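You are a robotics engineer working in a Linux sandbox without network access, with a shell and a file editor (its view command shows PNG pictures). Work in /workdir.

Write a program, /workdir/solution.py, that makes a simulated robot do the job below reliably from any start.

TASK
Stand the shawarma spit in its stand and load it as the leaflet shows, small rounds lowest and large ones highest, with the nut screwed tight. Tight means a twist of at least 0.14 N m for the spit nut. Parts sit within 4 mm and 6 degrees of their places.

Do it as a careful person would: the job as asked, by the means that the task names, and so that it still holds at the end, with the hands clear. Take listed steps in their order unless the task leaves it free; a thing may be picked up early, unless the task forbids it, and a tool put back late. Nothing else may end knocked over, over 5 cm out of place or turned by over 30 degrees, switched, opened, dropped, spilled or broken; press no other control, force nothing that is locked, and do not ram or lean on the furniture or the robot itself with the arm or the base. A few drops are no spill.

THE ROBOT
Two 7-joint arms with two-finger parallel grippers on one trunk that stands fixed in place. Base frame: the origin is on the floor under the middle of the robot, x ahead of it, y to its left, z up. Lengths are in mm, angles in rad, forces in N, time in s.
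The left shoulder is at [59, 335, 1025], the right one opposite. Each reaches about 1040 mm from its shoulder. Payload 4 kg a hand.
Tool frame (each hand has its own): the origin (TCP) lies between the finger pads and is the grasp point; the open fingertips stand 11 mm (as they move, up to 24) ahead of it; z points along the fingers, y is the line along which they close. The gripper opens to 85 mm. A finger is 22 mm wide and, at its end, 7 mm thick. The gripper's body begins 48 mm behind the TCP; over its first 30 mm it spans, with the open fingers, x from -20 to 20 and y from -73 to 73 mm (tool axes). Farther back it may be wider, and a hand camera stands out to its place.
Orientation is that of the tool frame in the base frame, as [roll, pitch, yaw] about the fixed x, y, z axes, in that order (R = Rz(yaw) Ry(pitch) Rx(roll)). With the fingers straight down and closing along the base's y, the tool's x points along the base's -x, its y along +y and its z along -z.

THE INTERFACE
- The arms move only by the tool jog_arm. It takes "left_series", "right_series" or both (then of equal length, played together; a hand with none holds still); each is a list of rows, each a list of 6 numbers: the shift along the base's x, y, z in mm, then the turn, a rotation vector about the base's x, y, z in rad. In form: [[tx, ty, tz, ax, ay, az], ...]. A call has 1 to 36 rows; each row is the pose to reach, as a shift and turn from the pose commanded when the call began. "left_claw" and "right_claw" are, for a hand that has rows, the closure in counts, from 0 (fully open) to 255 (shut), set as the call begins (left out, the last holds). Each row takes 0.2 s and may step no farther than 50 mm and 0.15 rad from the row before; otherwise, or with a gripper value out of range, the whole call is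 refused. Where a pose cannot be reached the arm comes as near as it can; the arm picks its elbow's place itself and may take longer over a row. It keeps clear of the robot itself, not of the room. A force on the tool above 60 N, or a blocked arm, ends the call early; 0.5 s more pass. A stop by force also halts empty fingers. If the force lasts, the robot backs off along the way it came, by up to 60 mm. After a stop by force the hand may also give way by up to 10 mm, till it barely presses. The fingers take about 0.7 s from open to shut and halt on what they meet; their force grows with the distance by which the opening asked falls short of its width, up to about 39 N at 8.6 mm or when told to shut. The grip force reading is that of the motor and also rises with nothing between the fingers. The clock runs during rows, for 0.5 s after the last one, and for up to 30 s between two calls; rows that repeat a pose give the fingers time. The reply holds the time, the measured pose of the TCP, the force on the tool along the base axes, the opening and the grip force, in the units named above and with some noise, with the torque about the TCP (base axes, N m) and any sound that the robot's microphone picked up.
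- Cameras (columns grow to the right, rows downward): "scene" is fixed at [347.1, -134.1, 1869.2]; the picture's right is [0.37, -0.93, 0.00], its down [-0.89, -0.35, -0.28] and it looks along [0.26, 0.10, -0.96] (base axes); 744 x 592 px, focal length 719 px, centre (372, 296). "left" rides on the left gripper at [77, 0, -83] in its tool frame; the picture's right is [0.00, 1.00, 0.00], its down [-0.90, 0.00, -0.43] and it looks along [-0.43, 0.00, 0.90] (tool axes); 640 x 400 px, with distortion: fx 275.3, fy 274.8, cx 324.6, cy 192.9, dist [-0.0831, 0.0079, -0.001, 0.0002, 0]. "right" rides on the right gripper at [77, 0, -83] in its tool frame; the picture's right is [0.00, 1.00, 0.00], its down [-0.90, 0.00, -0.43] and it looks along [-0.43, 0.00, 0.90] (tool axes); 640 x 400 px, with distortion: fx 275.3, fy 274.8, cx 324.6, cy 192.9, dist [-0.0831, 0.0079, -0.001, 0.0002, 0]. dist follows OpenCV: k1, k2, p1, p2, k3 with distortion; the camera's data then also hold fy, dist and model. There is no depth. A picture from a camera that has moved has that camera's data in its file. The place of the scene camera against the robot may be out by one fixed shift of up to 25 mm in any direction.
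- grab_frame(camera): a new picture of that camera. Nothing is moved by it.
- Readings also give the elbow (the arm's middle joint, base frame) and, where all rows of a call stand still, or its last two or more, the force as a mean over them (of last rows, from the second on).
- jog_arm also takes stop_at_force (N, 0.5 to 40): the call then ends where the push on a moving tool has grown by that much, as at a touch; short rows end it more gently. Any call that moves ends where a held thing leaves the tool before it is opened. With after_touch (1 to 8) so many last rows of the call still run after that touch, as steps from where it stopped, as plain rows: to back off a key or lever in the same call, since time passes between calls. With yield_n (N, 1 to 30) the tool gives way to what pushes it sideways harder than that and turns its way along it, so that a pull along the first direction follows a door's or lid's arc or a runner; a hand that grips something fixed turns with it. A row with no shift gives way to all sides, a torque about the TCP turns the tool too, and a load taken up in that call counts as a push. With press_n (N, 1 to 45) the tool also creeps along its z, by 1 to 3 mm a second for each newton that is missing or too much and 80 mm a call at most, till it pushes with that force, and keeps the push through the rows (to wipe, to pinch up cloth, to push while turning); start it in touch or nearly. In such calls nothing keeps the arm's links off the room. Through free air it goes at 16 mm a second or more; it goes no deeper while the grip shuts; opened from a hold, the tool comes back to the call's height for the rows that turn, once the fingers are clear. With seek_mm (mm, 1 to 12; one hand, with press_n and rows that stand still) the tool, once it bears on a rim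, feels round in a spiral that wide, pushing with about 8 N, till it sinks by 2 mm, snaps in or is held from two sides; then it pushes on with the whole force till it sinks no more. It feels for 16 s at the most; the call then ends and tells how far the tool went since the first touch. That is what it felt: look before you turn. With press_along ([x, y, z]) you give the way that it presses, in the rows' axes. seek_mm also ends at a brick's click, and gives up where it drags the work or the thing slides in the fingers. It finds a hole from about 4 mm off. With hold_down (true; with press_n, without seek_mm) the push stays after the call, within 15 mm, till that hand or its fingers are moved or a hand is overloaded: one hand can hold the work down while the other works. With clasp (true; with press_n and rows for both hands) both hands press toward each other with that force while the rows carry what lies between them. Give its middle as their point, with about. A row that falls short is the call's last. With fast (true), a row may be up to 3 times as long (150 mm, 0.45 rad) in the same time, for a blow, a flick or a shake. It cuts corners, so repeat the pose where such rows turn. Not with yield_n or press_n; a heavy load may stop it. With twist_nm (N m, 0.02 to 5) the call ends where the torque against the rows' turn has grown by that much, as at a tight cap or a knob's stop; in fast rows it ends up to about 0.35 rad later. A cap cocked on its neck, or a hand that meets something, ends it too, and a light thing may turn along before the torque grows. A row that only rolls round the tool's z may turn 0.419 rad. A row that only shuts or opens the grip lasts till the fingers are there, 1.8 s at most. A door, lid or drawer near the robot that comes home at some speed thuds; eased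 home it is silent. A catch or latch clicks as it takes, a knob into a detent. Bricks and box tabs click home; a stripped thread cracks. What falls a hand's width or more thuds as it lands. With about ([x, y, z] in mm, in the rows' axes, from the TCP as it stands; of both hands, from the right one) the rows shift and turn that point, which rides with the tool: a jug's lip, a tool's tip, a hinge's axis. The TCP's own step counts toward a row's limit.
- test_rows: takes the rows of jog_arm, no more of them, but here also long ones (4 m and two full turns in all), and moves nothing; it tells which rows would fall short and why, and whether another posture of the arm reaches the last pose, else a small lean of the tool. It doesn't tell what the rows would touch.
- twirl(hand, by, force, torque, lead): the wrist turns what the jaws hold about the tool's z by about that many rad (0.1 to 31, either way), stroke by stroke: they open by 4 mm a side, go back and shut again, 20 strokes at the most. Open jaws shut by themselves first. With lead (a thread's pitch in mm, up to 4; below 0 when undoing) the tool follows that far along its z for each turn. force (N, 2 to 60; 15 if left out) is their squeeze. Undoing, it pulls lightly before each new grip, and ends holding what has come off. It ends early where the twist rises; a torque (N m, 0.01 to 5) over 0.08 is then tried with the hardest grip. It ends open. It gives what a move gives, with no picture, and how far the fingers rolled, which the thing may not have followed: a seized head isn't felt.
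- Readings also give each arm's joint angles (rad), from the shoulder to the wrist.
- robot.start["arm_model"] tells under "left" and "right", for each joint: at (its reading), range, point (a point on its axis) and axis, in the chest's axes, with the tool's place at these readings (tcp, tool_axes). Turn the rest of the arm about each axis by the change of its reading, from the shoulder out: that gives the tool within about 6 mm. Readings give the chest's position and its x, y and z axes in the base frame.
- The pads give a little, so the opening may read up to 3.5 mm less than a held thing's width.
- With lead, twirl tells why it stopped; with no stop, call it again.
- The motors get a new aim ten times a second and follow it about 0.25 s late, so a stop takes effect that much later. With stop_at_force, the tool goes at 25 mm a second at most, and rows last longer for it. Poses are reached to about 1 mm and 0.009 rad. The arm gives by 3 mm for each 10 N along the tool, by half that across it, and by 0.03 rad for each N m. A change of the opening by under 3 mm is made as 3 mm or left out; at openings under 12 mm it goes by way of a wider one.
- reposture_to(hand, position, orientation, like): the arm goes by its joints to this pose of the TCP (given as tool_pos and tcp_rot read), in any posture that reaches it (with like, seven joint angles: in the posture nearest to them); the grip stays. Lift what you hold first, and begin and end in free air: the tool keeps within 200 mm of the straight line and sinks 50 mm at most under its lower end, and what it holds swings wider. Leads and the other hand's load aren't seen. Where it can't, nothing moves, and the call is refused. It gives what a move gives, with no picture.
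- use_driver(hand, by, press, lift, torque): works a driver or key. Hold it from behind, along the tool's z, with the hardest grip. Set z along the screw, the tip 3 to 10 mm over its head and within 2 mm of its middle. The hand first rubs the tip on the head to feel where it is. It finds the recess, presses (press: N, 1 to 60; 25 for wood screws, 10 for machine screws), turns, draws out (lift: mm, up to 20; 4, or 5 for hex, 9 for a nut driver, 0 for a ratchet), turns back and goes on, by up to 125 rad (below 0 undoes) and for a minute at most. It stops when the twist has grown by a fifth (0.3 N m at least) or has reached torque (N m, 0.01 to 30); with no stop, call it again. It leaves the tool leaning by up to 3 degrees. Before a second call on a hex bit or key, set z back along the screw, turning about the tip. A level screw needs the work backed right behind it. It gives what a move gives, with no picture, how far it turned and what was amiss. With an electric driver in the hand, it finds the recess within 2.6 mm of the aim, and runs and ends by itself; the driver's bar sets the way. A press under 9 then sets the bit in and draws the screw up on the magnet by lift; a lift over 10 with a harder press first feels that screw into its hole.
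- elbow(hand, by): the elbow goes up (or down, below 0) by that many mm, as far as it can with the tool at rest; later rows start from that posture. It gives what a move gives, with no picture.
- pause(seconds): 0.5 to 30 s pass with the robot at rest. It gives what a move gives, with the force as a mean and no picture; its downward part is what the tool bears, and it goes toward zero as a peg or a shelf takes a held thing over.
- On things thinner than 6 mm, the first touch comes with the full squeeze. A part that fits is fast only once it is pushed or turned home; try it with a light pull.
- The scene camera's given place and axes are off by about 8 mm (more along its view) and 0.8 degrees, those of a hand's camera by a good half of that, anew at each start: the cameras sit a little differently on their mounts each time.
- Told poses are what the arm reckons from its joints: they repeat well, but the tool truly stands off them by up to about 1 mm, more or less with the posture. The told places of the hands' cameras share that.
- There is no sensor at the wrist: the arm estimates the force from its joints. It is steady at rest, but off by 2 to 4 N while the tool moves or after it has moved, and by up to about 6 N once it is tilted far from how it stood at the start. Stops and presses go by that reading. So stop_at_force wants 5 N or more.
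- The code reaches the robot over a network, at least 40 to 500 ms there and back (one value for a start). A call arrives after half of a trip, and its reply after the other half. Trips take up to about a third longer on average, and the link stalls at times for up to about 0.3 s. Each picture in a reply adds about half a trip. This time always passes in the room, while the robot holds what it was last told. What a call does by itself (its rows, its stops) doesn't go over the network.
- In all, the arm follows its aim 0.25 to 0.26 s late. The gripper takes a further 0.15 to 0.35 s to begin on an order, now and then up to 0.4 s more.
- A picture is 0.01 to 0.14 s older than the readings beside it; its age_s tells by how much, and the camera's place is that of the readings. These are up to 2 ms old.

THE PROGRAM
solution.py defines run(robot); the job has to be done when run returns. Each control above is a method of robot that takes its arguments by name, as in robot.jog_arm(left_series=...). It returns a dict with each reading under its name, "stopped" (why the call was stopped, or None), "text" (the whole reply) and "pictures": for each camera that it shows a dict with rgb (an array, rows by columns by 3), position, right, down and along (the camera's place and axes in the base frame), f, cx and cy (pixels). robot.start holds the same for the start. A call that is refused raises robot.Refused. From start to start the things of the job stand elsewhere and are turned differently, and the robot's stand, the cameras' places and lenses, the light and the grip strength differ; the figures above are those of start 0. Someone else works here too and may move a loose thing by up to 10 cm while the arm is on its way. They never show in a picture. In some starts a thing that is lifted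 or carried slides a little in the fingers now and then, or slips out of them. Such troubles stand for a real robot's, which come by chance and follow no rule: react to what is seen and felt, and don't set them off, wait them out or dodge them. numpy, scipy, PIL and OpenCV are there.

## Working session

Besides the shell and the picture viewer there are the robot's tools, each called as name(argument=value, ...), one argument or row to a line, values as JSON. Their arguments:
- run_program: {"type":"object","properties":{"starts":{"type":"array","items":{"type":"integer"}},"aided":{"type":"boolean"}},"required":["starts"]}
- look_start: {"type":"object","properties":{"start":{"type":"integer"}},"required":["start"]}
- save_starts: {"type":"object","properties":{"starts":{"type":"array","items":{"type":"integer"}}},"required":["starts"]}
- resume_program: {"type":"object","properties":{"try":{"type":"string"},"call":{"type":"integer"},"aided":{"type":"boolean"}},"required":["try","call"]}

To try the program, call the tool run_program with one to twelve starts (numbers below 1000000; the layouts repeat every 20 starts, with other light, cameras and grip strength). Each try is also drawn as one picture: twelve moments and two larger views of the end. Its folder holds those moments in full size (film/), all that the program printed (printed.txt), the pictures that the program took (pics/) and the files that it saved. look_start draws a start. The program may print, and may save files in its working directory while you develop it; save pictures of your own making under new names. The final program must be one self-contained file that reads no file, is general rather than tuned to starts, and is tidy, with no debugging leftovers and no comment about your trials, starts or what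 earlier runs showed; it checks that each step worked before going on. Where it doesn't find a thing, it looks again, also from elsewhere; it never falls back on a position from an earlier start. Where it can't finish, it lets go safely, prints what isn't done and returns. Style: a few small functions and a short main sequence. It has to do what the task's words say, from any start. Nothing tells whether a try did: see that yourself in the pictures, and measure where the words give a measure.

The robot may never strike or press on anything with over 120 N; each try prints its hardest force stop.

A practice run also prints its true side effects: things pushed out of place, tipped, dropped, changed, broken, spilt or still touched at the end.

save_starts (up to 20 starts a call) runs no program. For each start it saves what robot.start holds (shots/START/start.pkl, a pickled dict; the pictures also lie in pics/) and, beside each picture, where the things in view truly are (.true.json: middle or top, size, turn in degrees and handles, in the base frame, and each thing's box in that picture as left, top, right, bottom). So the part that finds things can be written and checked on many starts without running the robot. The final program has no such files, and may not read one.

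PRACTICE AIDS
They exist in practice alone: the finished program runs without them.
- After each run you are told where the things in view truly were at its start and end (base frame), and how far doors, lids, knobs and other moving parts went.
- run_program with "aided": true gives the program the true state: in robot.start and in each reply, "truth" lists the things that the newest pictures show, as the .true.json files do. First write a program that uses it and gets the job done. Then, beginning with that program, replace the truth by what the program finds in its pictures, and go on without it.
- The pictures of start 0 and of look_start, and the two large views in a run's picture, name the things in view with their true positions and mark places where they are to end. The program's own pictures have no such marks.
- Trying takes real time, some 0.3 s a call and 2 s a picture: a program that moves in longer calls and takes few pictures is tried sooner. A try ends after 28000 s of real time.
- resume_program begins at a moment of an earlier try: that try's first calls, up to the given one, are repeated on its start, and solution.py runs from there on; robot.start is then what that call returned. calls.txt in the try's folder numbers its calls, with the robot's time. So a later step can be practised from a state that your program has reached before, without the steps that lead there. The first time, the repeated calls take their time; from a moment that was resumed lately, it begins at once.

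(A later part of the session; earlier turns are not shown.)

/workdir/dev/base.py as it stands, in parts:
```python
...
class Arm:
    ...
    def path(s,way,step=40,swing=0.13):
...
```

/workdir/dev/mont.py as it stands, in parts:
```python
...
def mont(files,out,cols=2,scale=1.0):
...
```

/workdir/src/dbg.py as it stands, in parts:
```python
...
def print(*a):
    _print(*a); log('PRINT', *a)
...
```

```bash
cd /workdir; grep -n "stand_spit\|find_held_spit" runs/014_start2/log.txt runs/014_start5/log.txt | cut -c1-220; cat dev/util.py dev/mont.py
```

```text
runs/014_start2/log.txt:48:  37  101.2 jog stand_spit:617         r [ 609.6 -100.5  901.6] F [-1. -1. -0.] w 85.3 0.0 q [-0.   0.8 -0.   2.1  0.9 -1.1 -0.1] 
runs/014_start2/log.txt:49:  38  104.1 jog stand_spit:621         l [573.1 195.2 889.7] F [ 1. -1. -2.] w 85.3 0.1 q [-0.1  0.6 -0.3  2.4  0.3 -0.8  0.1] 
runs/014_start2/log.txt:50:     see stand_spit:623     Rod [624.3 170.9 777.1] [ 0. -0.  1.] score 0.74 [39, 40] 0.1s true [625.0, 170.0, 877.0] tilt 0 err [-0.5  0.6  0.1]
runs/014_start2/log.txt:51:  41  108.6 jog stand_spit:625         l [618.8 173.2 854.9] F [-0. -2.  0.] w 85.3 0.0 q [-0.   0.7 -0.3  2.2  0.2 -0.7  0.2] 
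runs/014_start2/log.txt:52:  42  110.8 jog stand_spit:626         l [618.7 173.3 855.2] F [-0. -2.  0.] w 9.6 42.2 q [-0.   0.7 -0.3  2.2  0.2 -0.7  0.2] 
runs/014_start2/log.txt:53:  43  112.8 jog stand_spit:628         l [619.  173.9 910.1] F [ 0. -2. -4.] w 9.6 41.9 q [-0.1  0.6 -0.3  2.2  0.2 -0.6  0.1] 
runs/014_start2/log.txt:54:     see find_held_spit:610 flange of the spit [624.7 171.4 832.2] [ 0. -0.  1.] score 0.52 [44] 0.0s true [625.0, 171.0, 932.0] tilt 0 err [-0.   0.1  0.2]
runs/014_start2/log.txt:55:  45  114.6 jog stand_spit:632         l [618.7 173.7 904.8] F [-0. -2. -2.] w 9.6 41.7 q [-0.1  0.6 -0.3  2.2  0.2 -0.6  0.1] 
runs/014_start2/log.txt:56:  46  122.6 jog stand_spit:635         l [684.    2.6 905.2] F [-0. -2. -2.] w 9.6 42.2 q [ 0.5  0.7 -0.1  1.8 -0.3 -0.4  0.2] 
runs/014_start2/log.txt:57:     see find_held_spit:610 flange of the spit [690.2   0.7 827.5] [-0.01 -0.01  1.  ] score 0.36 [47] 0.0s true [690.0, 0.0, 927.0] tilt 0 err [-0.6 -0.1  0.5]
runs/014_start2/log.txt:58:  48  124.2 jog stand_spit:637         l [683.1   3.  890.9] F [-1. -1. -3.] w 9.6 42.0 q [ 0.4  0.7 -0.1  1.8 -0.2 -0.4  0.2] 
runs/014_start2/log.txt:59:  49  125.3 jog stand_spit:637         l [683.4   2.8 890.8] F [-1. -1. -3.] w 9.6 42.1 q [ 0.5  0.7 -0.1  1.8 -0.3 -0.4  0.2] 
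runs/014_start2/log.txt:60:  50  127.3 jog stand_spit:638         l [683.1   2.6 878.6] F [-2. -1. -2.] w 9.6 41.6 q [ 0.4  0.8 -0.1  1.8 -0.2 -0.4  0.2] STOP stopped in row 6 (left hand): the force on the tool changed b
runs/014_start2/log.txt:61:  51  128.6 jog stand_spit:641         l [684.1   3.4 895. ] F [-1. -1. -3.] w 9.6 41.3 q [ 0.5  0.7 -0.1  1.8 -0.3 -0.4  0.2] 
runs/014_start2/log.txt:62:  52  129.8 jog stand_spit:635         l [683.2   2.8 905.2] F [-1. -2. -3.] w 9.6 41.8 q [ 0.4  0.7 -0.1  1.8 -0.3 -0.4  0.2] 
runs/014_start2/log.txt:63:     see find_held_spit:610 flange of the spit [689.9  -0.1 826.7] [-0.  0.  1.] score 0.42 [53] 0.0s true [690.0, 0.0, 927.0] tilt 0 err [-0.5 -0.1 -0.3]
runs/014_start2/log.txt:64:  54  131.4 jog stand_spit:637         l [682.7   3.3 890.5] F [-0. -1. -2.] w 9.6 41.8 q [ 0.4  0.7 -0.1  1.8 -0.2 -0.4  0.2] 
runs/014_start2/log.txt:65:  55  133.4 jog stand_spit:638         l [683.    3.5 878.6] F [-2. -1. -2.] w 9.6 41.6 q [ 0.4  0.8 -0.1  1.8 -0.2 -0.4  0.2] STOP stopped in row 6 (left hand): the force on the tool changed b
runs/014_start2/log.txt:66:  56  134.8 jog stand_spit:641         l [683.6   3.1 895.7] F [-1. -0. -4.] w 9.6 41.4 q [ 0.4  0.7 -0.1  1.8 -0.2 -0.4  0.2] 
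runs/014_start2/log.txt:67:  57  136.1 jog stand_spit:635         l [682.7   3.6 905.2] F [-1. -2. -4.] w 9.6 41.9 q [ 0.5  0.7 -0.1  1.8 -0.2 -0.4  0.2] 
runs/014_start2/log.txt:68:     see find_held_spit:610 flange of the spit [688.9   1.6 827.1] [-0.   -0.01  1.  ] score 0.38 [58] 0.1s true [689.0, 0.0, 927.0] tilt 0 err [-0.4  0.6  0.1]
runs/014_start2/log.txt:69:  59  137.7 jog stand_spit:637         l [684.8   3.4 891. ] F [-2. -2. -3.] w 9.6 41.7 q [ 0.4  0.7 -0.1  1.8 -0.2 -0.4  0.2] 
runs/014_start2/log.txt:70:  60  139.7 jog stand_spit:638         l [683.4   3.3 878.7] F [-3. -2. -2.] w 9.6 42.0 q [ 0.4  0.8 -0.1  1.8 -0.2 -0.4  0.2] STOP stopped in row 5 (left hand): the force on the tool changed b
runs/014_start2/log.txt:71:  61  141.0 jog stand_spit:641         l [684.9   3.4 895.7] F [-1. -2. -2.] w 9.6 41.9 q [ 0.4  0.7 -0.1  1.8 -0.2 -0.4  0.2] 
runs/014_start2/log.txt:72:  62  142.2 jog stand_spit:635         l [683.1   2.9 905.1] F [ 1. -2. -4.] w 9.6 42.4 q [ 0.5  0.7 -0.1  1.8 -0.3 -0.4  0.2] 
runs/014_start2/log.txt:73:     see find_held_spit:610 flange of the spit [689.4   0.3 826.9] [-0.01 -0.    1.  ] score 0.42 [63] 0.0s true [690.0, 0.0, 927.0] tilt 0 err [-1.3  0.3 -0.1]
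runs/014_start2/log.txt:74:  64  143.9 jog stand_spit:637         l [682.6   2.9 891. ] F [ 1. -1. -2.] w 9.6 41.6 q [ 0.5  0.7 -0.1  1.8 -0.2 -0.4  0.2] 
runs/014_start2/log.txt:75:  65  144.9 jog stand_spit:637         l [681.3   3.2 891.1] F [ 1. -1. -2.] w 9.6 41.6 q [ 0.4  0.7 -0.1  1.8 -0.2 -0.4  0.2] 
runs/014_start2/log.txt:76:  66  145.9 jog stand_spit:637         l [683.2   4.3 892.3] F [ 1. -2. -2.] w 9.6 41.7 q [ 0.4  0.7 -0.1  1.8 -0.2 -0.4  0.2] 
runs/014_start2/log.txt:77:  67  149.4 jog stand_spit:638         l [683.    3.3 855. ] F [ 0. -2.  0.] w 9.6 42.2 q [ 0.4  0.8 -0.1  1.8 -0.2 -0.5  0.2] STOP stopped in row 11 (left hand): the force on the tool changed 
runs/014_start2/log.txt:78:  68  151.0 jog stand_spit:644         l [683.    3.3 855. ] F [ 0. -2.  1.] w 40.9 0.1 q [ 0.4  0.8 -0.1  1.8 -0.2 -0.5  0.2] 
runs/014_start2/log.txt:79:  69  152.5 jog stand_spit:645         l [637.9  24.8 890.3] F [-0. -1. -1.] w 40.9 0.0 q [ 0.4  0.7 -0.1  2.  -0.2 -0.5  0.2] 
runs/014_start2/log.txt:80:     see stand_spit:647     flange of the spit [689.8   0.4 777.4] [0. 0. 1.] score 0.31 [70, 71] 0.1s true [690.0, 0.0, 877.0] tilt 0 err [-0.2  0.4  0.4]
runs/014_start2/log.txt:81:  72  156.0 jog stand_spit:650         r [ 560.2 -198.7  999.2] F [ 0. -1. -0.] w 85.3 0.0 q [-0.2  0.4 -0.   2.4  0.9 -1.  -0.2] 
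runs/014_start5/log.txt:48:  37   88.5 jog stand_spit:617         r [ 609.9 -102.3  899.8] F [-2.  2.  2.] w 85.1 0.1 q [ 0.1  0.8  0.1  2.1  0.9 -1.1 -0.2] 
runs/014_start5/log.txt:49:  38   91.4 jog stand_spit:621         l [574.1 192.3 888.5] F [ 2. -0. -0.] w 85.1 0.1 q [-0.1  0.6 -0.2  2.4  0.3 -0.8  0.1] 
runs/014_start5/log.txt:50:     see stand_spit:623     Rod [625.1 169.6 775.9] [0. 0. 1.] score 0.76 [39, 40] 0.1s true [625.0, 170.0, 877.0] tilt 0 err [ 0.3 -0.2 -1.1]
runs/014_start5/log.txt:51:  41   94.6 jog stand_spit:625         l [619.8 172.3 854.2] F [ 2. -0. -1.] w 85.1 0.0 q [-0.   0.7 -0.2  2.2  0.2 -0.8  0.1] 
runs/014_start5/log.txt:52:  42   96.4 jog stand_spit:626         l [619.4 172.5 853.6] F [ 2. -0. -1.] w 9.5 34.0 q [-0.   0.7 -0.2  2.2  0.2 -0.8  0.1] 
runs/014_start5/log.txt:53:  43   98.1 jog stand_spit:628         l [619.  172.5 909.5] F [ 1. -0. -3.] w 9.5 34.0 q [-0.   0.6 -0.3  2.2  0.2 -0.6  0.1] 
runs/014_start5/log.txt:54:     see find_held_spit:610 flange of the spit [624.8 169.6 833.3] [0. 0. 1.] score 0.53 [44] 0.0s true [624.0, 170.0, 933.0] tilt 0 err [ 1.  -0.2  0.3]
runs/014_start5/log.txt:55:  45   99.2 jog stand_spit:632         l [618.9 172.3 901. ] F [ 2.  0. -3.] w 9.5 34.0 q [-0.   0.6 -0.2  2.2  0.2 -0.6  0.1] 
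runs/014_start5/log.txt:56:  46  107.0 jog stand_spit:635         l [685.2   3.  902. ] F [ 3. -0. -3.] w 9.5 33.9 q [ 0.5  0.7 -0.   1.8 -0.2 -0.4  0.2] 
runs/014_start5/log.txt:57:     see find_held_spit:610 flange of the spit [691.6   0.1 826.1] [ 0. -0.  1.] score 0.38 [47] 0.0s true [690.0, 0.0, 925.0] tilt 0 err [ 1.7 -0.   1.1]
runs/014_start5/log.txt:58:  48  107.8 jog stand_spit:637         l [684.2   3.4 888.2] F [ 3.  0. -3.] w 9.5 33.4 q [ 0.5  0.8 -0.1  1.8 -0.2 -0.4  0.2] 
runs/014_start5/log.txt:59:  49  110.8 jog stand_spit:638         l [685.1   3.1 853.6] F [ 1.  1. -0.] w 9.5 34.3 q [ 0.5  0.8 -0.1  1.8 -0.2 -0.5  0.2] STOP stopped in row 11 (left hand): the force on the tool changed 
runs/014_start5/log.txt:60:  50  111.9 jog stand_spit:644         l [685.1   3.2 853.6] F [ 2.  1. -0.] w 39.5 0.1 q [ 0.5  0.8 -0.1  1.8 -0.2 -0.5  0.2] 
runs/014_start5/log.txt:61:  51  113.2 jog stand_spit:645         l [639.4  23.6 887.5] F [ 2.  0. -1.] w 39.5 0.0 q [ 0.5  0.7 -0.1  2.  -0.2 -0.5  0.2] 
runs/014_start5/log.txt:62:     see stand_spit:647     flange of the spit [690.2  -0.4 778.4] [0. 0. 1.] score 0.34 [52, 53] 0.1s true [690.0, 0.0, 877.0] tilt 0 err [ 0.2 -0.4  1.4]
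runs/014_start5/log.txt:63:  54  115.6 jog stand_spit:650         r [ 560.3 -198.6  998.6] F [1. 0. 3.] w 85.1 0.0 q [-0.1  0.4  0.1  2.4  0.9 -1.1 -0.3] 
import json,glob,cv2,numpy as np
from mont import mont
np.set_printoptions(precision=2,suppress=True,linewidth=200)
def load(path):
    path=path[:-4] if path.endswith('.png') else path
    p=json.load(open(path+'.json')); p['rgb']=cv2.imread(path+'.png')[...,::-1].copy(); return p
def files(run,pat='*t'): return [f for f in sorted(glob.glob(f'{run}/pics/{pat}.png')) if not f.split('/')[-1].startswith('000')]
def side(f): return f.split('_')[-1][:-4]
def overlay(v,pts,size=380,margin=12):
    px=v.project(pts); lo,hi=px.min(0)-margin,px.max(0)+margin; c=(lo+hi)/2; k=size/max(hi-lo)
    M=np.array([[k,0,size/2-k*c[0]],[0,k,size/2-k*c[1]]])
    im=cv2.warpAffine(np.ascontiguousarray(v.rgb[...,::-1]),M,(size,size),flags=cv2.INTER_CUBIC)
    for p in px@M[:,:2].T+M[:,2]: cv2.circle(im,tuple(np.round(p).astype(int).tolist()),1,(0,255,0),-1)
    return im
import sys,cv2,numpy as np
def mont(files,out,cols=2,scale=1.0):
    ims=[cv2.imread(f) if isinstance(f,str) else f for f in files]
    h=max(i.shape[0] for i in ims); w=max(i.shape[1] for i in ims)
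    o=[]
    for f,i in zip(files,ims):
        c=np.zeros((h,w,3),np.uint8); c[:i.shape[0],:i.shape[1]]=i
        if scale!=1: c=cv2.resize(c,None,fx=scale,fy=scale,interpolation=cv2.INTER_CUBIC if scale>1 else cv2.INTER_AREA)
        if isinstance(f,str): cv2.putText(c,f.split('/')[-1][:-4],(4,14),0,0.5,(0,255,0),1)
        o.append(c)
    while len(o)%cols: o.append(np.zeros_like(o[0]))
    cv2.imwrite(out,np.vstack([np.hstack(o[i:i+cols]) for i in range(0,len(o),cols)]))
if __name__=='__main__':
    mont(sys.argv[4:],sys.argv[1],int(sys.argv[2]),float(sys.argv[3]))
```

```bash
cd /workdir; python3 - <<'E'
import cv2,sys
sys.path.insert(0,'dev')
from mont import mont
import glob
fs=sorted(glob.glob('runs/014_start0/pics/*.png')); print([f.split('/')[-1] for f in fs])
ims=[]
for f in fs[-7:-5]+sorted(glob.glob('runs/014_start2/pics/*.png'))[19:23]:
    im=cv2.imread(f); print(f); ims.append(im)
mont(ims,'v/a.png',2,1.3)
E
head -30 runs/014_start0/calls.txt | cut -c1-150; sed -n 50,62p runs/014_start0/calls.txt | cut -c1-200
```

```text
['000_left.png', '000_right.png', '000_scene.png', '005_left.png', '007_left.png', '010_left.png', '012_left.png', '015_left.png', '017_left.png', '020_left.png', '028_right.png', '030_right.png', '033_right.png', '035_right.png', '038_right.png', '040_right.png', '043_right.png', '050_left.png', '051_right.png', '056_right.png', '061_right.png', '066_right.png', '072_right.png', '078_right.png', '084_right.png', '089_right.png']
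runs/014_start0/pics/056_right.png
runs/014_start0/pics/061_right.png
runs/014_start2/pics/057_right.png
runs/014_start2/pics/062_right.png
runs/014_start2/pics/069_right.png
runs/014_start2/pics/074_right.png
1 1.8 s jog_arm
2 11.4 s reposture_to
3 12.4 s jog_arm
4 12.7 s grab_frame
5 15.3 s jog_arm
6 15.7 s grab_frame
7 19.6 s jog_arm
8 19.9 s grab_frame
9 22.1 s jog_arm
10 22.5 s grab_frame
11 26.5 s jog_arm
12 26.8 s grab_frame
13 30.4 s jog_arm
14 30.8 s grab_frame
15 35.0 s jog_arm
16 35.4 s grab_frame
17 37.7 s jog_arm
18 42.4 s reposture_to
19 45.1 s jog_arm
20 55.3 s reposture_to
21 56.3 s jog_arm
22 56.6 s grab_frame
23 59.1 s jog_arm
24 59.5 s grab_frame
25 63.4 s jog_arm
26 63.8 s grab_frame
27 65.8 s jog_arm
28 66.1 s grab_frame
29 70.1 s jog_arm
30 70.4 s grab_frame
50 127.5 s jog_arm
51 128.6 s jog_arm
52 129.0 s grab_frame
53 130.3 s jog_arm
54 132.2 s jog_arm
55 133.4 s jog_arm
56 134.5 s jog_arm
57 134.8 s grab_frame
58 136.2 s jog_arm
59 138.3 s jog_arm
60 139.5 s jog_arm
61 140.9 s jog_arm
62 141.2 s grab_frame
```

View /workdir/v/a.png

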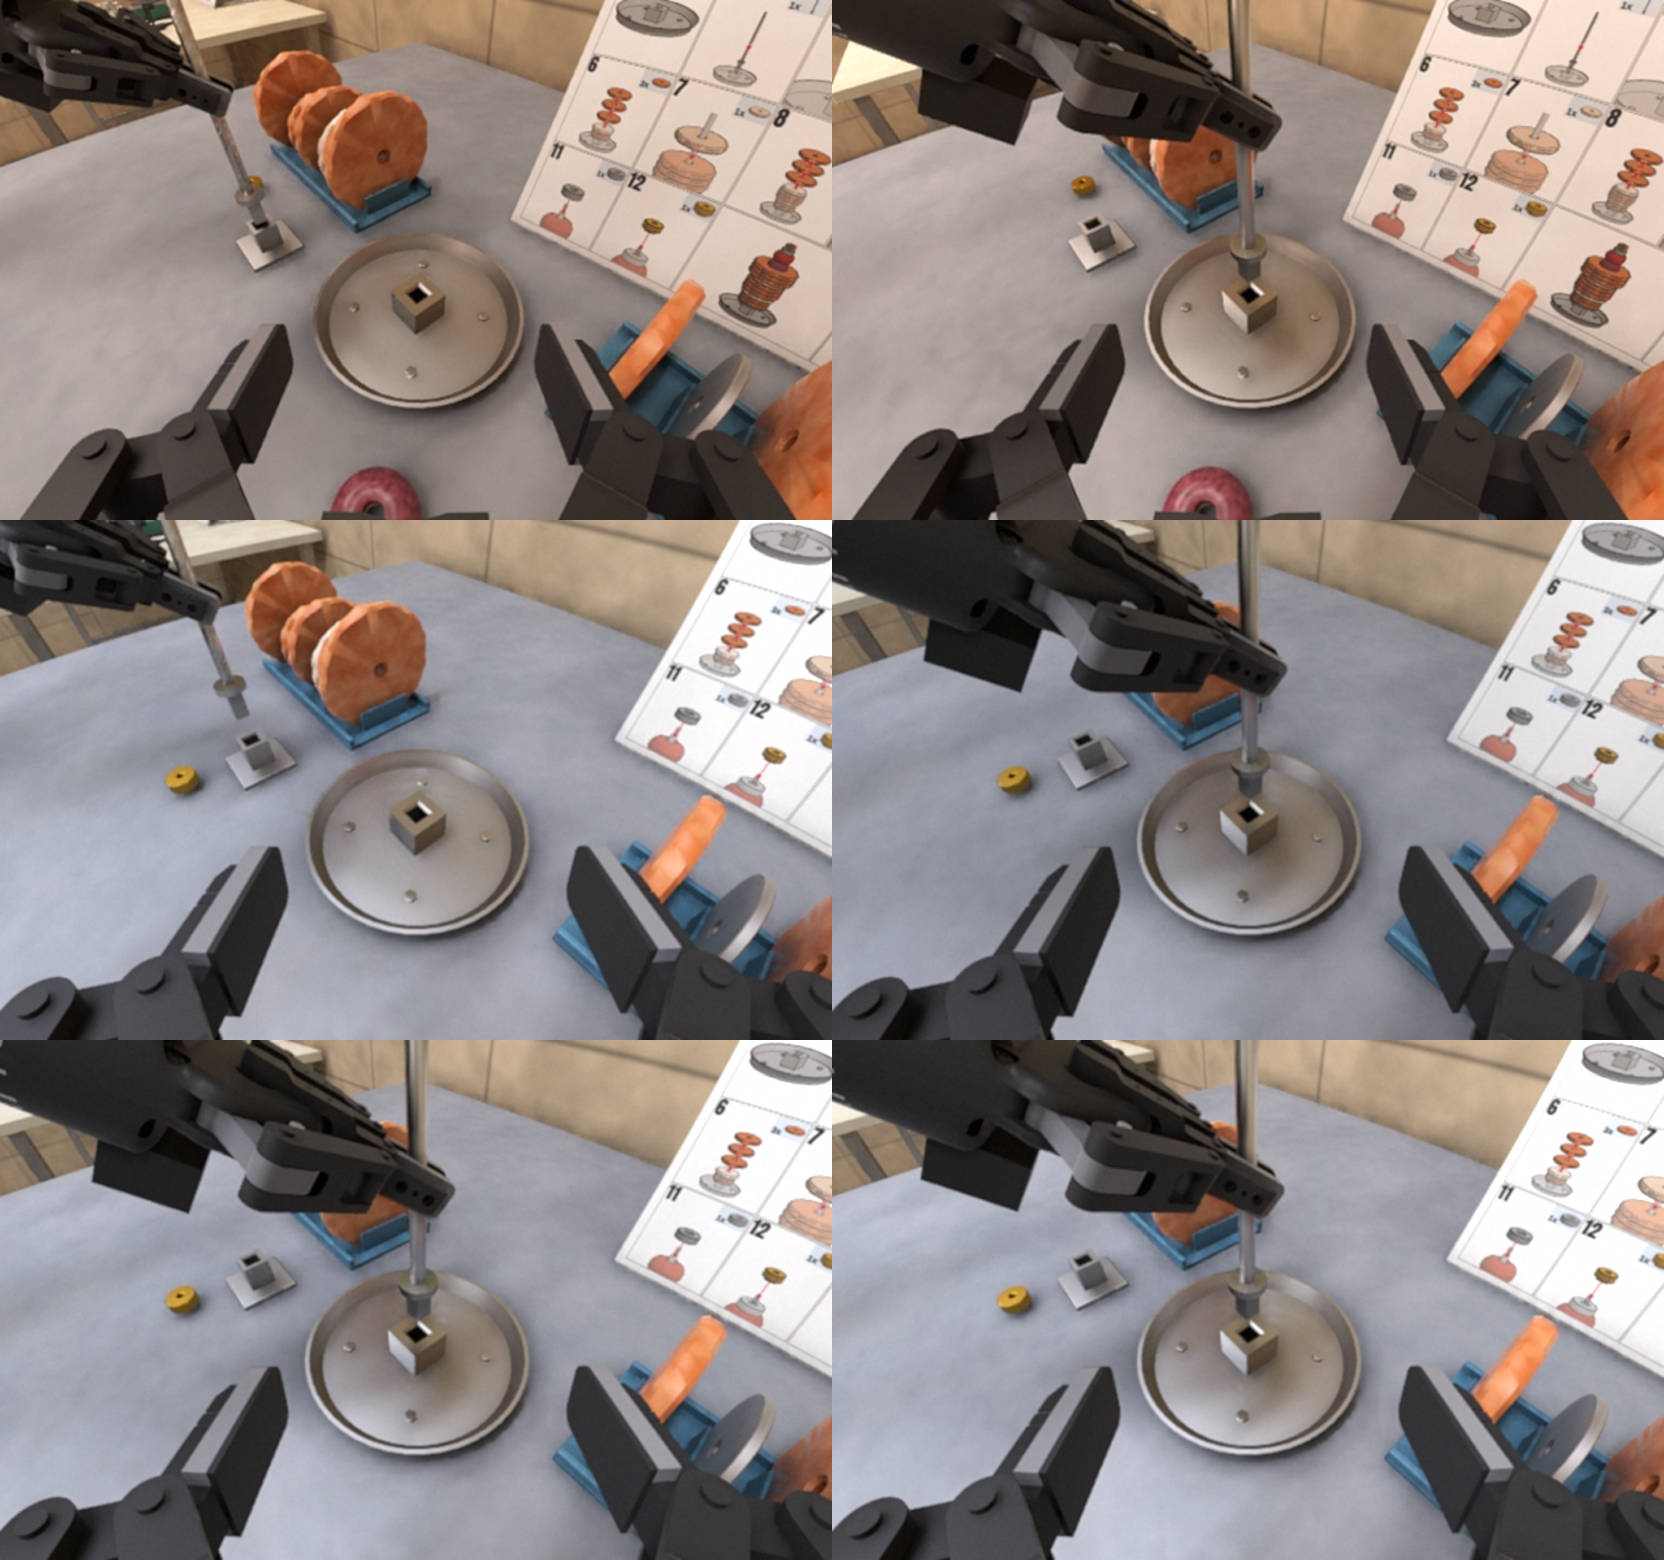

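```bash
cd /workdir; grep -n "PRINT" runs/014_start2/log.txt | head -3; awk '/PRINT/{exit} {print}' runs/014_start2/log.txt | sed -n 84,135p | cut -c1-210; grep -n "large round" runs/014_start2/log.txt | cut -c1-200 | head -30
```

```text
314:PRINT the large round is not to be seen
372:PRINT the large round is not to be seen
408:PRINT the large round is not to be seen
  75  162.9 jog home:532               r [ 579.6 -270.4 1079.2] F [-1.  1. -1.] w 85.3 0.0 q [-0.1  0.1 -0.   2.3  0.7 -0.5 -0.5] 
  76  164.0 rep reposture:525          l [ 580.2  269.9 1079.7] F [ 0. -1. -0.] w 40.9 0.1 q [-0.7  0.1 -0.7  2.3  0.5 -0.4 -0.3] 
  77  166.0 jog watch:599              l [ 613.3   76.6 1134.6] F [-1. -2. -1.] w 85.3 0.1 q [-0.7  0.4 -1.1  2.   1.  -0.2 -0.5] 
  78  168.8 jog take:677               r [ 680.3 -193.6  832.6] F [ 0. -0.  1.] w 13.9 0.0 q [ 0.6  0.9  0.3  2.1 -0.3 -0.8 -0.2] 
     see find_again:431     foot plate [ 760.5 -194.7  787.1] [ 0.01  1.   -0.  ] score 0.48 [79, 80] 0.1s true [760.0, -194.0, 787.0] tilt 90 err [ 0.5 -0.7  0.1]
  81  171.7 jog take:683               r [ 682.1 -194.7  832.7] F [-0.  1. -0.] w 13.9 0.1 q [ 0.6  0.9  0.3  2.1 -0.3 -0.8 -0.2] 
  82  172.8 jog take:683               r [ 682.5 -193.6  832. ] F [-1. -0. -0.] w 13.9 0.1 q [ 0.6  0.9  0.3  2.1 -0.3 -0.8 -0.2] 
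  83  175.6 jog take:684               r [ 724.6 -194.5  807.2] F [-0.  1.  0.] w 13.9 0.0 q [ 0.5  1.   0.3  1.9 -0.3 -0.7 -0.2] 
  84  177.0 jog take:685               r [ 725.3 -194.3  807.6] F [-0.  1.  0.] w 6.1 41.0 q [ 0.5  1.   0.3  1.9 -0.3 -0.7 -0.2] 
  85  178.8 jog carry:693              r [ 724.8 -194.2  857.4] F [ 0.  0. -4.] w 6.1 41.2 q [ 0.5  0.8  0.3  2.  -0.3 -0.6 -0.1] 
  86  184.6 jog carry:701              r [ 604.   -44.8 1022.6] F [ 0. -1. -2.] w 6.1 41.5 q [-0.1  1.  -0.8  2.3  0.  -1.5 -0.9] 
     see find_held:713      foot plate [ 642.   -28.7 1022. ] [ 0. -0.  1.] score 0.48 [87, 88] 0.1s true [640.0, -27.0, 1024.0] tilt 180 err [ 2.  -1.7 -2. ]
     see find_tip:438       Spike [689.7   0.7 777.1] [-0.    0.01  1.  ] score 0.66 [87, 88] 0.0s true [690.0, 0.0, 877.0] tilt 0 err [-0.5  1.4  0.1] tip [ 689.25    2.26 1008.12]
  89  186.9 jog thread:726             r [ 604.8  -45.  1024. ] F [ 0. -1. -2.] w 6.1 40.8 q [-0.1  0.9 -0.8  2.3  0.  -1.5 -0.9] 
  90  188.4 jog thread:727             r [ 651.2  -13.8 1024.2] F [ 0. -1. -1.] w 6.1 41.7 q [-0.1  1.  -0.8  2.1  0.  -1.3 -0.9] 
  91  190.7 jog thread:729             r [ 651.7  -13.7 1010.3] F [ 0. -1. -0.] w 6.1 41.2 q [-0.   1.  -0.8  2.1  0.  -1.4 -0.9] STOP stopped in row 7 (right hand): the force on the tool changed by as much as 
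  92  192.5 jog thread:733             r [ 603.6  -45.7 1023.4] F [ 1. -0. -2.] w 6.1 41.0 q [-0.1  0.9 -0.8  2.3  0.  -1.5 -0.9] 
     see find_held:713      foot plate [ 640.6  -27.9 1022.2] [0.01 0.01 1.  ] score 0.46 [93, 94] 0.1s true [639.0, -26.0, 1023.0] tilt 179 err [ 1.6 -1.9 -0.8]
     see find_tip:438       Spike [689.7   0.7 777.1] [0. 0. 1.] score 0.66 [93, 94] 0.0s true [690.0, 0.0, 877.0] tilt 0 err [-0.2  0.9  0.1] tip [ 689.86    1.26 1008.13]
  95  194.8 jog thread:726             r [ 603.1  -45.2 1023.9] F [ 0.  0. -2.] w 6.1 41.3 q [-0.1  1.  -0.8  2.3  0.  -1.5 -0.9] 
  96  196.3 jog thread:727             r [ 653.1  -15.8 1023.1] F [-1. -2. -1.] w 6.1 41.5 q [-0.1  1.  -0.8  2.1  0.  -1.3 -0.9] 
  97  197.4 jog thread:727             r [ 653.   -17.3 1024.5] F [-1. -1. -2.] w 6.1 41.4 q [-0.1  1.  -0.8  2.1  0.  -1.3 -0.9] 
  98  198.6 jog thread:727             r [ 652.7  -16.9 1023. ] F [-0. -1. -2.] w 6.1 40.6 q [-0.1  1.  -0.8  2.1  0.  -1.3 -0.9] 
  99  201.8 jog thread:729             r [652.6 -16.7 976.7] F [-0.  1. -1.] w 6.1 41.0 q [-0.   1.1 -0.7  2.1  0.1 -1.4 -0.9] 
 100  208.2 jog lay:745                r [652.6 -17.  846.1] F [ 2.  0. -0.] w 6.1 41.5 q [ 0.   1.4 -0.6  2.   0.3 -1.6 -0.9] 
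 101  210.2 jog lay:746                r [652.6 -16.9 846.4] F [1. 0. 0.] w 85.3 0.0 q [ 0.   1.4 -0.6  2.   0.3 -1.6 -0.9] 
 102  212.1 jog lay:747                r [613.3 -38.1 847.1] F [ 1.  0. -1.] w 85.3 0.0 q [ 0.   1.4 -0.6  2.1  0.3 -1.7 -0.9] 
     see on_stack:753       foot plate [689.7   0.8 786. ] [0. 0. 1.] score 0.52 [103, 104] 0.1s true [690.0, 0.0, 783.0] tilt 180 err [-0.3  0.8  3. ]
 105  215.4 jog load:810               r [ 603.2 -136.9  846.4] F [-0.  0. -0.] w 85.3 0.1 q [-0.2  1.4 -0.4  2.3  0.6 -1.8 -1. ] 
 106  221.0 jog home:532               r [ 580.2 -271.1 1080. ] F [-1.  1. -1.] w 85.3 0.2 q [-0.4  0.1 -0.4  2.3  0.6 -0.5 -0.4] 
 107  223.6 jog take:677               r [ 678.3 -285.2  834.2] F [-0.  0.  1.] w 21.5 0.0 q [ 0.1  0.9  0.   2.2 -0.1 -0.9  0. ] 
     see find_again:431     small round [ 759.3 -285.4  788.6] [-0.01  1.    0.02] score 0.56 [108, 109] 0.1s true [760.0, -286.0, 789.0] tilt 90 err [-0.7  0.6 -0.4]
 110  225.8 jog take:683               r [ 679.2 -287.5  835.7] F [ 0.  1. -1.] w 21.5 0.0 q [ 0.1  0.8  0.   2.2 -0.1 -0.9 -0. ] 
 111  228.7 jog take:684               r [ 723.5 -286.1  808.4] F [-0.  2.  0.] w 21.5 0.0 q [ 0.1  0.9  0.   2.  -0.1 -0.9 -0. ] 
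 112  230.1 jog take:685               r [ 723.4 -286.   809.4] F [-0.  1.  0.] w 13.3 15.1 q [ 0.1  0.9  0.   2.  -0.1 -0.9 -0. ] 
 113  231.9 jog carry:693              r [ 722.5 -285.9  859. ] F [ 0.  1. -2.] w 13.3 14.9 q [ 0.1  0.8  0.   2.  -0.1 -0.8 -0. ] 
 114  238.1 jog carry:701              r [ 602.8  -46.3 1027.2] F [ 1. -1. -1.] w 13.3 15.5 q [-0.2  1.1 -1.   2.3  0.  -1.5 -0.7] 
     see find_held:713      small round [ 640.3  -26.4 1027.5] [-0.  0.  1.] score 0.52 [115, 116] 0.1s true [641.0, -28.0, 1027.0] tilt 179 err [-0.7  1.6  0.5]
     see find_tip:438       Spike [689.7   0.7 777.1] [-0. -0.  1.] score 0.66 [115, 116] 0.0s true [690.0, 0.0, 877.0] tilt 0 err [-0.6  0.5  0.1] tip [ 689.      0.27 1008.13]
 117  240.4 jog thread:726             r [ 602.8  -46.3 1027.3] F [ 1. -1. -1.] w 13.3 14.6 q [-0.2  1.1 -1.   2.3  0.  -1.5 -0.7] 
 118  242.6 jog thread:727             r [ 650.9  -19.8 1026.5] F [ 0. -1. -2.] w 13.3 15.5 q [-0.2  1.1 -1.   2.1  0.  -1.3 -0.7] 
 119  243.6 jog thread:727             r [ 651.4  -18.8 1026.1] F [-0. -1. -2.] w 13.3 16.0 q [-0.2  1.1 -1.   2.1  0.  -1.4 -0.7] 
 120  244.7 jog thread:727             r [ 652.5  -21.1 1027.4] F [-0. -0. -2.] w 13.3 14.9 q [-0.2  1.1 -1.   2.1  0.  -1.3 -0.7] 
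 121  247.9 jog thread:729             r [651.7 -20.2 981.7] F [-0.  0.  0.] w 13.3 15.2 q [-0.2  1.2 -1.   2.1  0.1 -1.4 -0.7] 
 122  254.4 jog lay:745                r [651.7 -20.2 844.2] F [-0.  0.  0.] w 13.3 15.4 q [-0.1  1.5 -0.8  2.   0.4 -1.5 -0.7] 
 123  256.0 jog lay:746                r [651.8 -20.3 844.4] F [-0.  0.  0.] w 85.3 0.1 q [-0.1  1.5 -0.8  2.   0.4 -1.5 -0.7] 
 124  257.8 jog lay:747                r [612.2 -41.8 844.3] F [ 2.  1. -2.] w 85.3 0.0 q [-0.1  1.5 -0.7  2.1  0.4 -1.7 -0.7] 
     see on_stack:753       small round [688.8  -0.7 792.5] [0. 0. 1.] score 0.71 [125, 126] 0.1s true [689.0, -1.0, 793.0] tilt 180 err [-0.2  0.3 -0.5]
 127  261.2 jog load:810               r [ 602.5 -140.8  844.3] F [ 0.  0. -1.] w 85.3 0.1 q [-0.4  1.5 -0.6  2.2  0.6 -1.6 -0.8] 
 128  263.5 jog home:532               l [ 579.1  271.6 1079.3] F [ 1. -2. -2.] w 85.3 0.2 q [-0.7  0.1 -0.7  2.3  0.5 -0.4 -0.3] 
 129  264.6 rep reposture:525          l [ 580.3  270.  1079.9] F [ 0. -1. -1.] w 85.3 0.0 q [-0.7  0.1 -0.7  2.3  0.5 -0.4 -0.3] 
 130  269.5 jog home:532               r [ 580.2 -269.7 1080.4] F [-1.  1. -1.] w 85.3 0.1 q [-0.7  0.1 -0.7  2.3  0.5 -0.4 -0.3] 
31:     found large round [ 758.7 -239.3  808.6] [0. 1. 0.]
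38:     found large round [760.9 332.7 808.6] [0. 1. 0.]
39:     found large round [759.7 148.1 808.6] [0. 1. 0.]
283:     see find_again:431     large round [ 760.8 -238.1  808.6] [-0.02  1.    0.03] score 0.70 [290, 291] 0.1s true [761.0, -240.0, 809.0] tilt 90 err [-0.2  1.9 -0.4]
291:     see find_held:713      large round [ 621.7  -33.3 1027.2] [-0.01  0.    1.  ] score 0.49 [299, 300] 0.1s true [622.0, -36.0, 1027.0] tilt 180 err [-0.3  2.7  0.2]
299:     see on_stack:753       large round [689.   -1.6 890.3] [0. 0. 1.] score 0.61 [307, 308] 0.1s true [689.0, -2.0, 891.0] tilt 180 err [-0.   0.4 -0.7]
306:     see find_again:431     large round [764.2 341.1 808.6] [-0.02  1.    0.01] score 0.63 [315, 316] 0.1s true [763.0, 336.0, 809.0] tilt 86 err [ 1.2  5.1 -0.4]
313:     see find_held:713      large round [ 622.2   42.6 1028.5] [-0.01  0.01 -1.  ] score 0.15 [323, 324] 0.1s true [619.0, 35.0, 1035.0] tilt 1 err [ 3.2  7.6 -6.5]
314:PRINT the large round is not to be seen
346:     found large round [761.5 147.8 808.6] [0. 1. 0.]
354:     see find_again:431     large round [758.1 145.7 808.6] [ 0.01  1.   -0.03] score 0.67 [369, 370] 0.1s true [762.0, 148.0, 809.0] tilt 90 err [-3.9 -2.3 -0.4]
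362:     see find_held:713      large round [ 621.9   36.  1028.7] [ 0.01  0.   -1.  ] score 0.56 [378, 379] 0.1s true [626.0, 37.0, 1025.0] tilt 1 err [-4.1 -1.   3.7]
370:     see on_stack:753       large round [686.6   2.9 905.3] [0. 0. 1.] score 0.55 [386, 387] 0.1s true [689.0, 0.0, 905.0] tilt 0 err [-2.4  2.9  0.3]
372:PRINT the large round is not to be seen
408:PRINT the large round is not to be seen
442:PRINT the large round is not to be seen
476:PRINT the large round is not to be seen
510:PRINT the large round is not to be seen
544:PRINT the large round is not on the spit - not done: large round, onion half, tomato, top collar, spit nut
```

```bash
cd /workdir; awk '{print} /PRINT/{exit}' runs/014_start5/log.txt | tail -78 | cut -c1-210
```

```text
 302  524.2 jog carry:693              l [714.9 341.2 887.9] F [ 1. -2. -3.] w 13.2 20.1 q [-0.4  0.8 -0.5  2.1 -0.2 -0.7  0.4] 
 303  529.3 jog carry:701              l [ 568.2   65.4 1029.4] F [ 2. -1. -5.] w 13.2 19.7 q [-0.3  1.4 -1.4  2.4  0.  -1.6 -0.3] 
     see find_held:713      large round [ 620.3   42.6 1024.9] [-0.  0. -1.] score 0.47 [304, 305] 0.1s true [619.0, 36.0, 1029.0] tilt 1 err [ 1.3  6.6 -4.1]
     see find_tip:438       Spike [690.9   0.2 775.9] [ 0.   -0.01  1.  ] score 0.66 [304, 305] 0.1s true [690.0, 0.0, 877.0] tilt 0 err [ 1.2 -0.6 -1.1] tip [ 691.57   -1.68 1006.87]
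 306  530.5 jog thread:726             l [ 568.2   65.3 1031.3] F [ 2.  0. -6.] w 13.2 19.3 q [-0.3  1.4 -1.4  2.4  0.  -1.6 -0.3] 
 307  532.0 jog thread:727             l [ 639.9   21.  1030.1] F [ 0.  1. -4.] w 13.2 20.0 q [-0.3  1.4 -1.4  2.2  0.  -1.4 -0.3] 
 308  534.0 jog thread:729             l [ 639.4   21.2 1014.4] F [ 2. -0. -2.] w 13.2 19.9 q [-0.3  1.4 -1.3  2.2  0.1 -1.4 -0.3] STOP stopped in row 7 (left hand): the force on the tool changed by as much as 
 309  536.2 jog thread:733             l [ 568.2   65.6 1030. ] F [ 2. -0. -5.] w 13.2 19.9 q [-0.3  1.4 -1.4  2.4 -0.  -1.6 -0.3] 
     see find_held:713      large round [ 619.9   42.3 1024.2] [-0.02  0.01 -1.  ] score 0.37 [310, 311] 0.1s true [619.0, 36.0, 1029.0] tilt 0 err [ 0.9  6.3 -4.8]
     see find_tip:438       Spike [690.9   0.2 775.9] [-0. -0.  1.] score 0.64 [310, 311] 0.1s true [690.0, 0.0, 877.0] tilt 0 err [ 0.6  0.1 -1.1] tip [ 690.16    0.07 1006.88]
 312  537.3 jog thread:726             l [ 568.6   65.5 1031.2] F [ 3. -1. -4.] w 13.2 19.8 q [-0.3  1.4 -1.4  2.4  0.  -1.6 -0.3] 
 313  539.0 jog thread:727             l [ 638.4   23.5 1030.7] F [ 3. -0. -5.] w 13.2 19.7 q [-0.3  1.4 -1.4  2.2  0.  -1.4 -0.3] 
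 314  542.0 jog thread:729             l [638.4  23.4 984.7] F [ 0.  2. -4.] w 13.2 19.7 q [-0.3  1.5 -1.3  2.2  0.1 -1.4 -0.3] 
 315  545.5 jog lay:745                l [638.1  23.7 933.7] F [ 2.  1. -5.] w 13.2 19.4 q [-0.3  1.6 -1.2  2.1  0.3 -1.4 -0.3] 
 316  546.8 jog lay:746                l [638.3  22.7 933.7] F [ 2. -0. -4.] w 30.0 0.8 q [-0.3  1.6 -1.2  2.1  0.3 -1.4 -0.3] 
 317  549.1 jog lay:747                l [599.   44.5 932.9] F [ 2. -1. -4.] w 30.0 0.1 q [-0.3  1.6 -1.2  2.3  0.3 -1.5 -0.3] 
     see on_stack:753       large round [691.2   2.  902.8] [0. 0. 1.] score 0.49 [318, 319] 0.1s true [688.0, 0.0, 905.0] tilt 0 err [ 3.2  2.  -2.2]
 320  550.5 jog load:810               l [588.3 144.4 932.7] F [ 2. -0. -4.] w 30.0 0.0 q [-0.6  1.6 -1.1  2.4  0.5 -1.4 -0.3] 
 321  554.7 jog home:532               l [ 579.7  269.6 1080.6] F [ 1. -1. -3.] w 30.0 0.0 q [-1.1  0.3 -1.2  2.3  0.1 -0.4  0.2] 
 322  555.5 rep reposture:525          l [ 579.8  270.  1080.4] F [ 1.  0. -2.] w 30.0 0.0 q [-1.1  0.3 -1.2  2.3  0.1 -0.4  0.2] 
 323  558.7 jog take:677               l [663.8 148.1 863.9] F [ 2. -0. -2.] w 22.1 0.0 q [ 0.1  0.9 -0.5  2.1 -0.7 -1.1  0.6] 
     see find_again:431     large round [763.2 150.3 807.4] [-0.03  1.    0.02] score 0.72 [324, 325] 0.1s true [762.0, 148.0, 809.0] tilt 90 err [ 1.2  2.3 -1.6]
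 326  559.7 jog take:683               l [666.  145.  862.8] F [ 2. -0. -2.] w 22.1 0.0 q [ 0.2  0.9 -0.5  2.  -0.8 -1.1  0.6] 
 327  561.2 jog take:683               l [665.5 145.4 863.1] F [ 1. -0. -2.] w 22.1 0.0 q [ 0.2  0.9 -0.5  2.  -0.8 -1.1  0.6] 
 328  562.0 jog take:683               l [666.4 145.8 862.9] F [ 2.  0. -2.] w 22.1 0.0 q [ 0.2  0.9 -0.5  2.  -0.8 -1.1  0.6] 
 329  564.5 jog take:684               l [709.7 148.  838.4] F [ 0.  0. -2.] w 22.1 0.0 q [ 0.1  1.  -0.5  1.9 -0.7 -1.   0.6] 
 330  565.9 jog take:685               l [709.8 147.3 838.5] F [ 1. -3. -2.] w 13.2 20.5 q [ 0.1  1.  -0.5  1.9 -0.7 -1.   0.6] 
 331  567.4 jog carry:693              l [709.3 147.7 888.3] F [ 1. -0. -3.] w 13.2 20.0 q [ 0.1  0.8 -0.5  1.9 -0.8 -0.9  0.7] 
 332  572.6 jog carry:701              l [ 568.5   65.7 1026.3] F [ 2. -1. -5.] w 13.2 20.5 q [-0.3  1.4 -1.4  2.4  0.  -1.6 -0.2] 
     see find_held:713      large round [ 623.1   38.4 1024.3] [-0.01 -0.   -1.  ] score 0.40 [333, 334] 0.1s true [622.0, 38.0, 1026.0] tilt 0 err [ 1.1  0.4 -1.7]
     see find_tip:438       Spike [690.9   0.2 775.9] [-0. -0.  1.] score 0.60 [333, 334] 0.0s true [690.0, 0.0, 877.0] tilt 0 err [ 0.7 -0.2 -1.1] tip [ 690.52   -0.81 1006.88]
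 335  573.7 jog thread:726             l [ 568.6   65.5 1028.5] F [ 2.  1. -6.] w 13.2 20.6 q [-0.3  1.4 -1.4  2.4  0.  -1.6 -0.2] 
 336  575.2 jog thread:727             l [ 635.9   27.  1028. ] F [ 2. -1. -4.] w 13.2 20.9 q [-0.3  1.4 -1.4  2.2  0.  -1.4 -0.2] 
 337  578.9 jog thread:729             l [635.7  26.9 982.9] F [ 2. -0. -6.] w 13.2 20.6 q [-0.3  1.5 -1.3  2.2  0.2 -1.4 -0.2] 
 338  581.1 jog lay:745                l [636.1  27.5 943.3] F [ 2. -0. -4.] w 13.2 21.2 q [-0.3  1.6 -1.2  2.2  0.3 -1.4 -0.3] 
 339  582.2 jog lay:746                l [636.1  27.5 943.6] F [ 2. -1. -4.] w 30.0 0.8 q [-0.3  1.6 -1.2  2.2  0.3 -1.4 -0.3] 
 340  583.9 jog lay:747                l [596.5  48.8 944.2] F [ 2.  0. -4.] w 30.0 0.0 q [-0.3  1.6 -1.2  2.3  0.3 -1.5 -0.2] 
     see on_stack:753       large round [690.9   1.7 917. ] [0. 0. 1.] score 0.44 [341, 342] 0.1s true [690.0, 0.0, 919.0] tilt 0 err [ 0.9  1.7 -2. ]
 343  586.1 jog load:810               l [586.6 148.2 943.4] F [ 1. -1. -3.] w 30.0 0.0 q [-0.6  1.6 -1.1  2.4  0.4 -1.4 -0.3] 
 344  588.2 jog home:532               r [ 580.3 -270.5 1079.7] F [0. 2. 3.] w 85.1 0.1 q [-0.2  0.1 -0.2  2.3  0.7 -0.5 -0.5] 
 345  592.2 jog home:532               l [ 579.8  269.6 1079.7] F [ 3.  0. -2.] w 85.1 0.1 q [-1.1  0.3 -1.2  2.3  0.  -0.4  0.3] 
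 346  593.8 rep reposture:525          l [ 579.9  269.5 1079.9] F [ 3.  0. -2.] w 85.1 0.1 q [-1.1  0.3 -1.2  2.3  0.  -0.4  0.3] 
 347  595.7 jog watch:599              l [ 614.4   77.  1133.2] F [ 1. -0. -3.] w 85.1 0.1 q [-0.8  0.6 -1.3  2.   0.3 -0.1  0.4] 
 348  598.2 jog take:677               r [511.6 -55.  824. ] F [0. 2. 3.] w 70.0 0.0 q [ 0.5  0.6 -0.   2.3 -0.1 -0.5  0.1] 
     see find_again:429     onion half [518.6 -51.7 748.9] [0. 0. 1.] score 0.57 [349, 350] 0.2s true [519.0, -51.0, 750.0] tilt 0 err [-0.4 -0.7 -1.1]
 351  599.4 jog take:683               r [513.9 -55.7 824.5] F [-1.  1.  3.] w 70.0 0.1 q [ 0.5  0.6 -0.   2.3 -0.1 -0.5  0.1] 
 352  600.1 jog take:683               r [511.2 -54.6 823.1] F [ 0. -0.  5.] w 70.0 0.1 q [ 0.5  0.7 -0.   2.3 -0.1 -0.5  0.1] 
 353  600.9 jog take:683               r [512.9 -55.3 823.7] F [ 0. -0.  3.] w 70.0 0.0 q [ 0.5  0.6 -0.   2.3 -0.1 -0.5  0.1] 
 354  603.8 jog take:684               r [512.3 -55.2 764. ] F [-0.  2.  2.] w 70.0 0.0 q [ 0.5  0.8 -0.   2.3 -0.1 -0.7  0.1] 
 355  605.2 jog take:685               r [512.2 -55.4 764.1] F [-0.  2.  2.] w 52.9 11.0 q [ 0.5  0.8 -0.   2.3 -0.1 -0.7  0.1] 
 356  606.7 jog carry:693              r [512.5 -55.8 814.1] F [1. 2. 1.] w 52.9 11.7 q [ 0.5  0.7 -0.   2.3 -0.1 -0.6  0.1] 
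 357  610.3 jog carry:701              r [ 662.6  -39.7 1043.8] F [-0.  0.  1.] w 52.9 11.1 q [-0.4  0.8 -1.2  1.4  0.6  0.7  0.2] 
     see find_held:713      onion half [ 668.2  -32.9 1029.9] [-0.01 -0.02  1.  ] score 0.50 [358, 359] 0.2s true [667.0, -33.0, 1030.0] tilt 0 err [ 1.2  0.1 -0.1]
     see find_tip:438       Spike [690.9   0.2 775.9] [-0.02 -0.    1.  ] score 0.31 [358, 359] 0.1s true [690.0, 0.0, 877.0] tilt 0 err [-0.7 -0.2 -1.1] tip [ 687.29   -0.66 1006.85]
 360  611.5 jog thread:726             r [ 662.8  -39.6 1042.5] F [-2. -0.  1.] w 52.9 11.0 q [-0.4  0.8 -1.2  1.4  0.6  0.7  0.2] 
 361  612.4 jog thread:727             r [ 681.1   -7.7 1042.1] F [ 0. -2.  2.] w 52.9 11.2 q [-0.2  0.8 -1.1  1.3  0.6  0.7  0.2] 
 362  613.2 jog thread:727             r [ 682.    -7.  1043.2] F [ 0. -1.  0.] w 52.9 11.3 q [-0.2  0.8 -1.1  1.3  0.6  0.7  0.2] 
 363  613.9 jog thread:727             r [ 681.2   -7.8 1042.9] F [ 0. -0. -0.] w 52.9 11.2 q [-0.2  0.8 -1.1  1.3  0.6  0.7  0.2] 
 364  616.9 jog thread:729             r [682.3  -7.8 996.5] F [-1.  0.  1.] w 52.9 11.1 q [-0.2  0.9 -1.1  1.4  0.7  0.6  0.2] 
 365  619.4 jog lay:745                r [682.2  -8.  950.3] F [0. 2. 2.] w 52.9 11.4 q [-0.2  0.9 -1.   1.4  0.7  0.5  0.1] 
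 366  620.6 jog lay:746                r [681.3  -8.  950.4] F [ 1.  0. -0.] w 70.0 0.1 q [-0.2  0.9 -1.   1.4  0.7  0.5  0.1] 
 367  622.5 jog lay:747                r [652.9 -49.1 990.4] F [-0.  1.  1.] w 70.0 0.1 q [-0.4  0.8 -1.1  1.5  0.7  0.5  0.2] 
     see on_stack:753       onion half [687.9  -0.2 935.9] [0. 0. 1.] score 0.66 [368, 369] 0.1s true [689.0, -1.0, 936.0] tilt 0 err [-1.1  0.8 -0.1]
 370  624.0 jog load:810               r [ 642.2 -148.9  990.1] F [ 1. -0.  1.] w 70.0 0.0 q [-0.7  0.9 -1.3  1.6  0.6  0.6  0.4] 
 371  626.3 jog home:532               r [ 580.6 -271.6 1079.9] F [-1.  1.  4.] w 70.0 0.0 q [-1.   0.2 -1.   2.3  0.3 -0.4 -0. ] 
 372  629.9 rep reposture:525          r [ 580.4 -269.8 1080.7] F [-0.  1.  3.] w 70.0 0.1 q [ 0.   0.1  0.1  2.3  0.7 -0.5 -0.5] 
 373  632.2 jog take:677               r [ 538.2 -211.6  826.3] F [0. 1. 2.] w 70.0 0.1 q [ 0.2  0.6  0.2  2.3  0.7 -0.7 -0.3] 
     see find_again:429     tomato [ 545.3 -208.9  755.9] [0. 0. 1.] score 0.35 [374, 375] 0.2s true [545.0, -206.0, 757.0] tilt 0 err [ 0.3 -2.9 -1.1]
 376  633.3 jog take:683               r [ 539.3 -211.3  826.2] F [1. 0. 2.] w 70.0 0.0 q [ 0.2  0.6  0.2  2.3  0.7 -0.7 -0.3] 
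 377  634.0 jog take:683               r [ 539.4 -213.   827.3] F [-1.  1.  1.] w 70.0 0.2 q [ 0.2  0.6  0.2  2.3  0.7 -0.7 -0.3] 
 378  634.8 jog take:683               r [ 538.8 -212.3  826.2] F [0. 0. 1.] w 70.0 0.0 q [ 0.2  0.6  0.2  2.4  0.7 -0.7 -0.3] 
 379  637.7 jog take:684               r [ 539.2 -212.2  767.1] F [ 0. -2.  1.] w 70.0 0.1 q [ 0.2  0.8  0.3  2.4  0.6 -0.9 -0.2] 
 380  638.9 jog take:685               r [ 539.  -212.1  767.2] F [0. 1. 1.] w 52.1 8.4 q [ 0.2  0.8  0.3  2.3  0.6 -0.8 -0.2] 
 381  640.4 jog carry:693              r [ 539.5 -212.3  816.8] F [ 1.  1. -0.] w 52.1 7.5 q [ 0.2  0.7  0.2  2.4  0.7 -0.7 -0.3] 
 382  644.3 jog carry:701              r [ 662.9  -39.5 1047.8] F [1. 1. 0.] w 52.1 7.8 q [ 0.4  0.5  0.2  1.4  2.3 -0.8 -1.9] 
     see find_held:713      tomato [ 668.3  -33.4 1041.5] [-0.   -0.01  1.  ] score 0.50 [383, 384] 0.1s true [667.0, -32.0, 1037.0] tilt 1 err [ 1.3 -1.4  4.5]
     see find_tip:438       Spike [690.9   0.2 775.9] [-0.01  0.    1.  ] score 0.15 [383, 384] 0.0s true [690.0, 0.0, 877.0] tilt 0 err [-0.1  0.4 -1.1] tip [ 688.47    0.68 1006.87]
PRINT the tip of the spit is not to be seen
```

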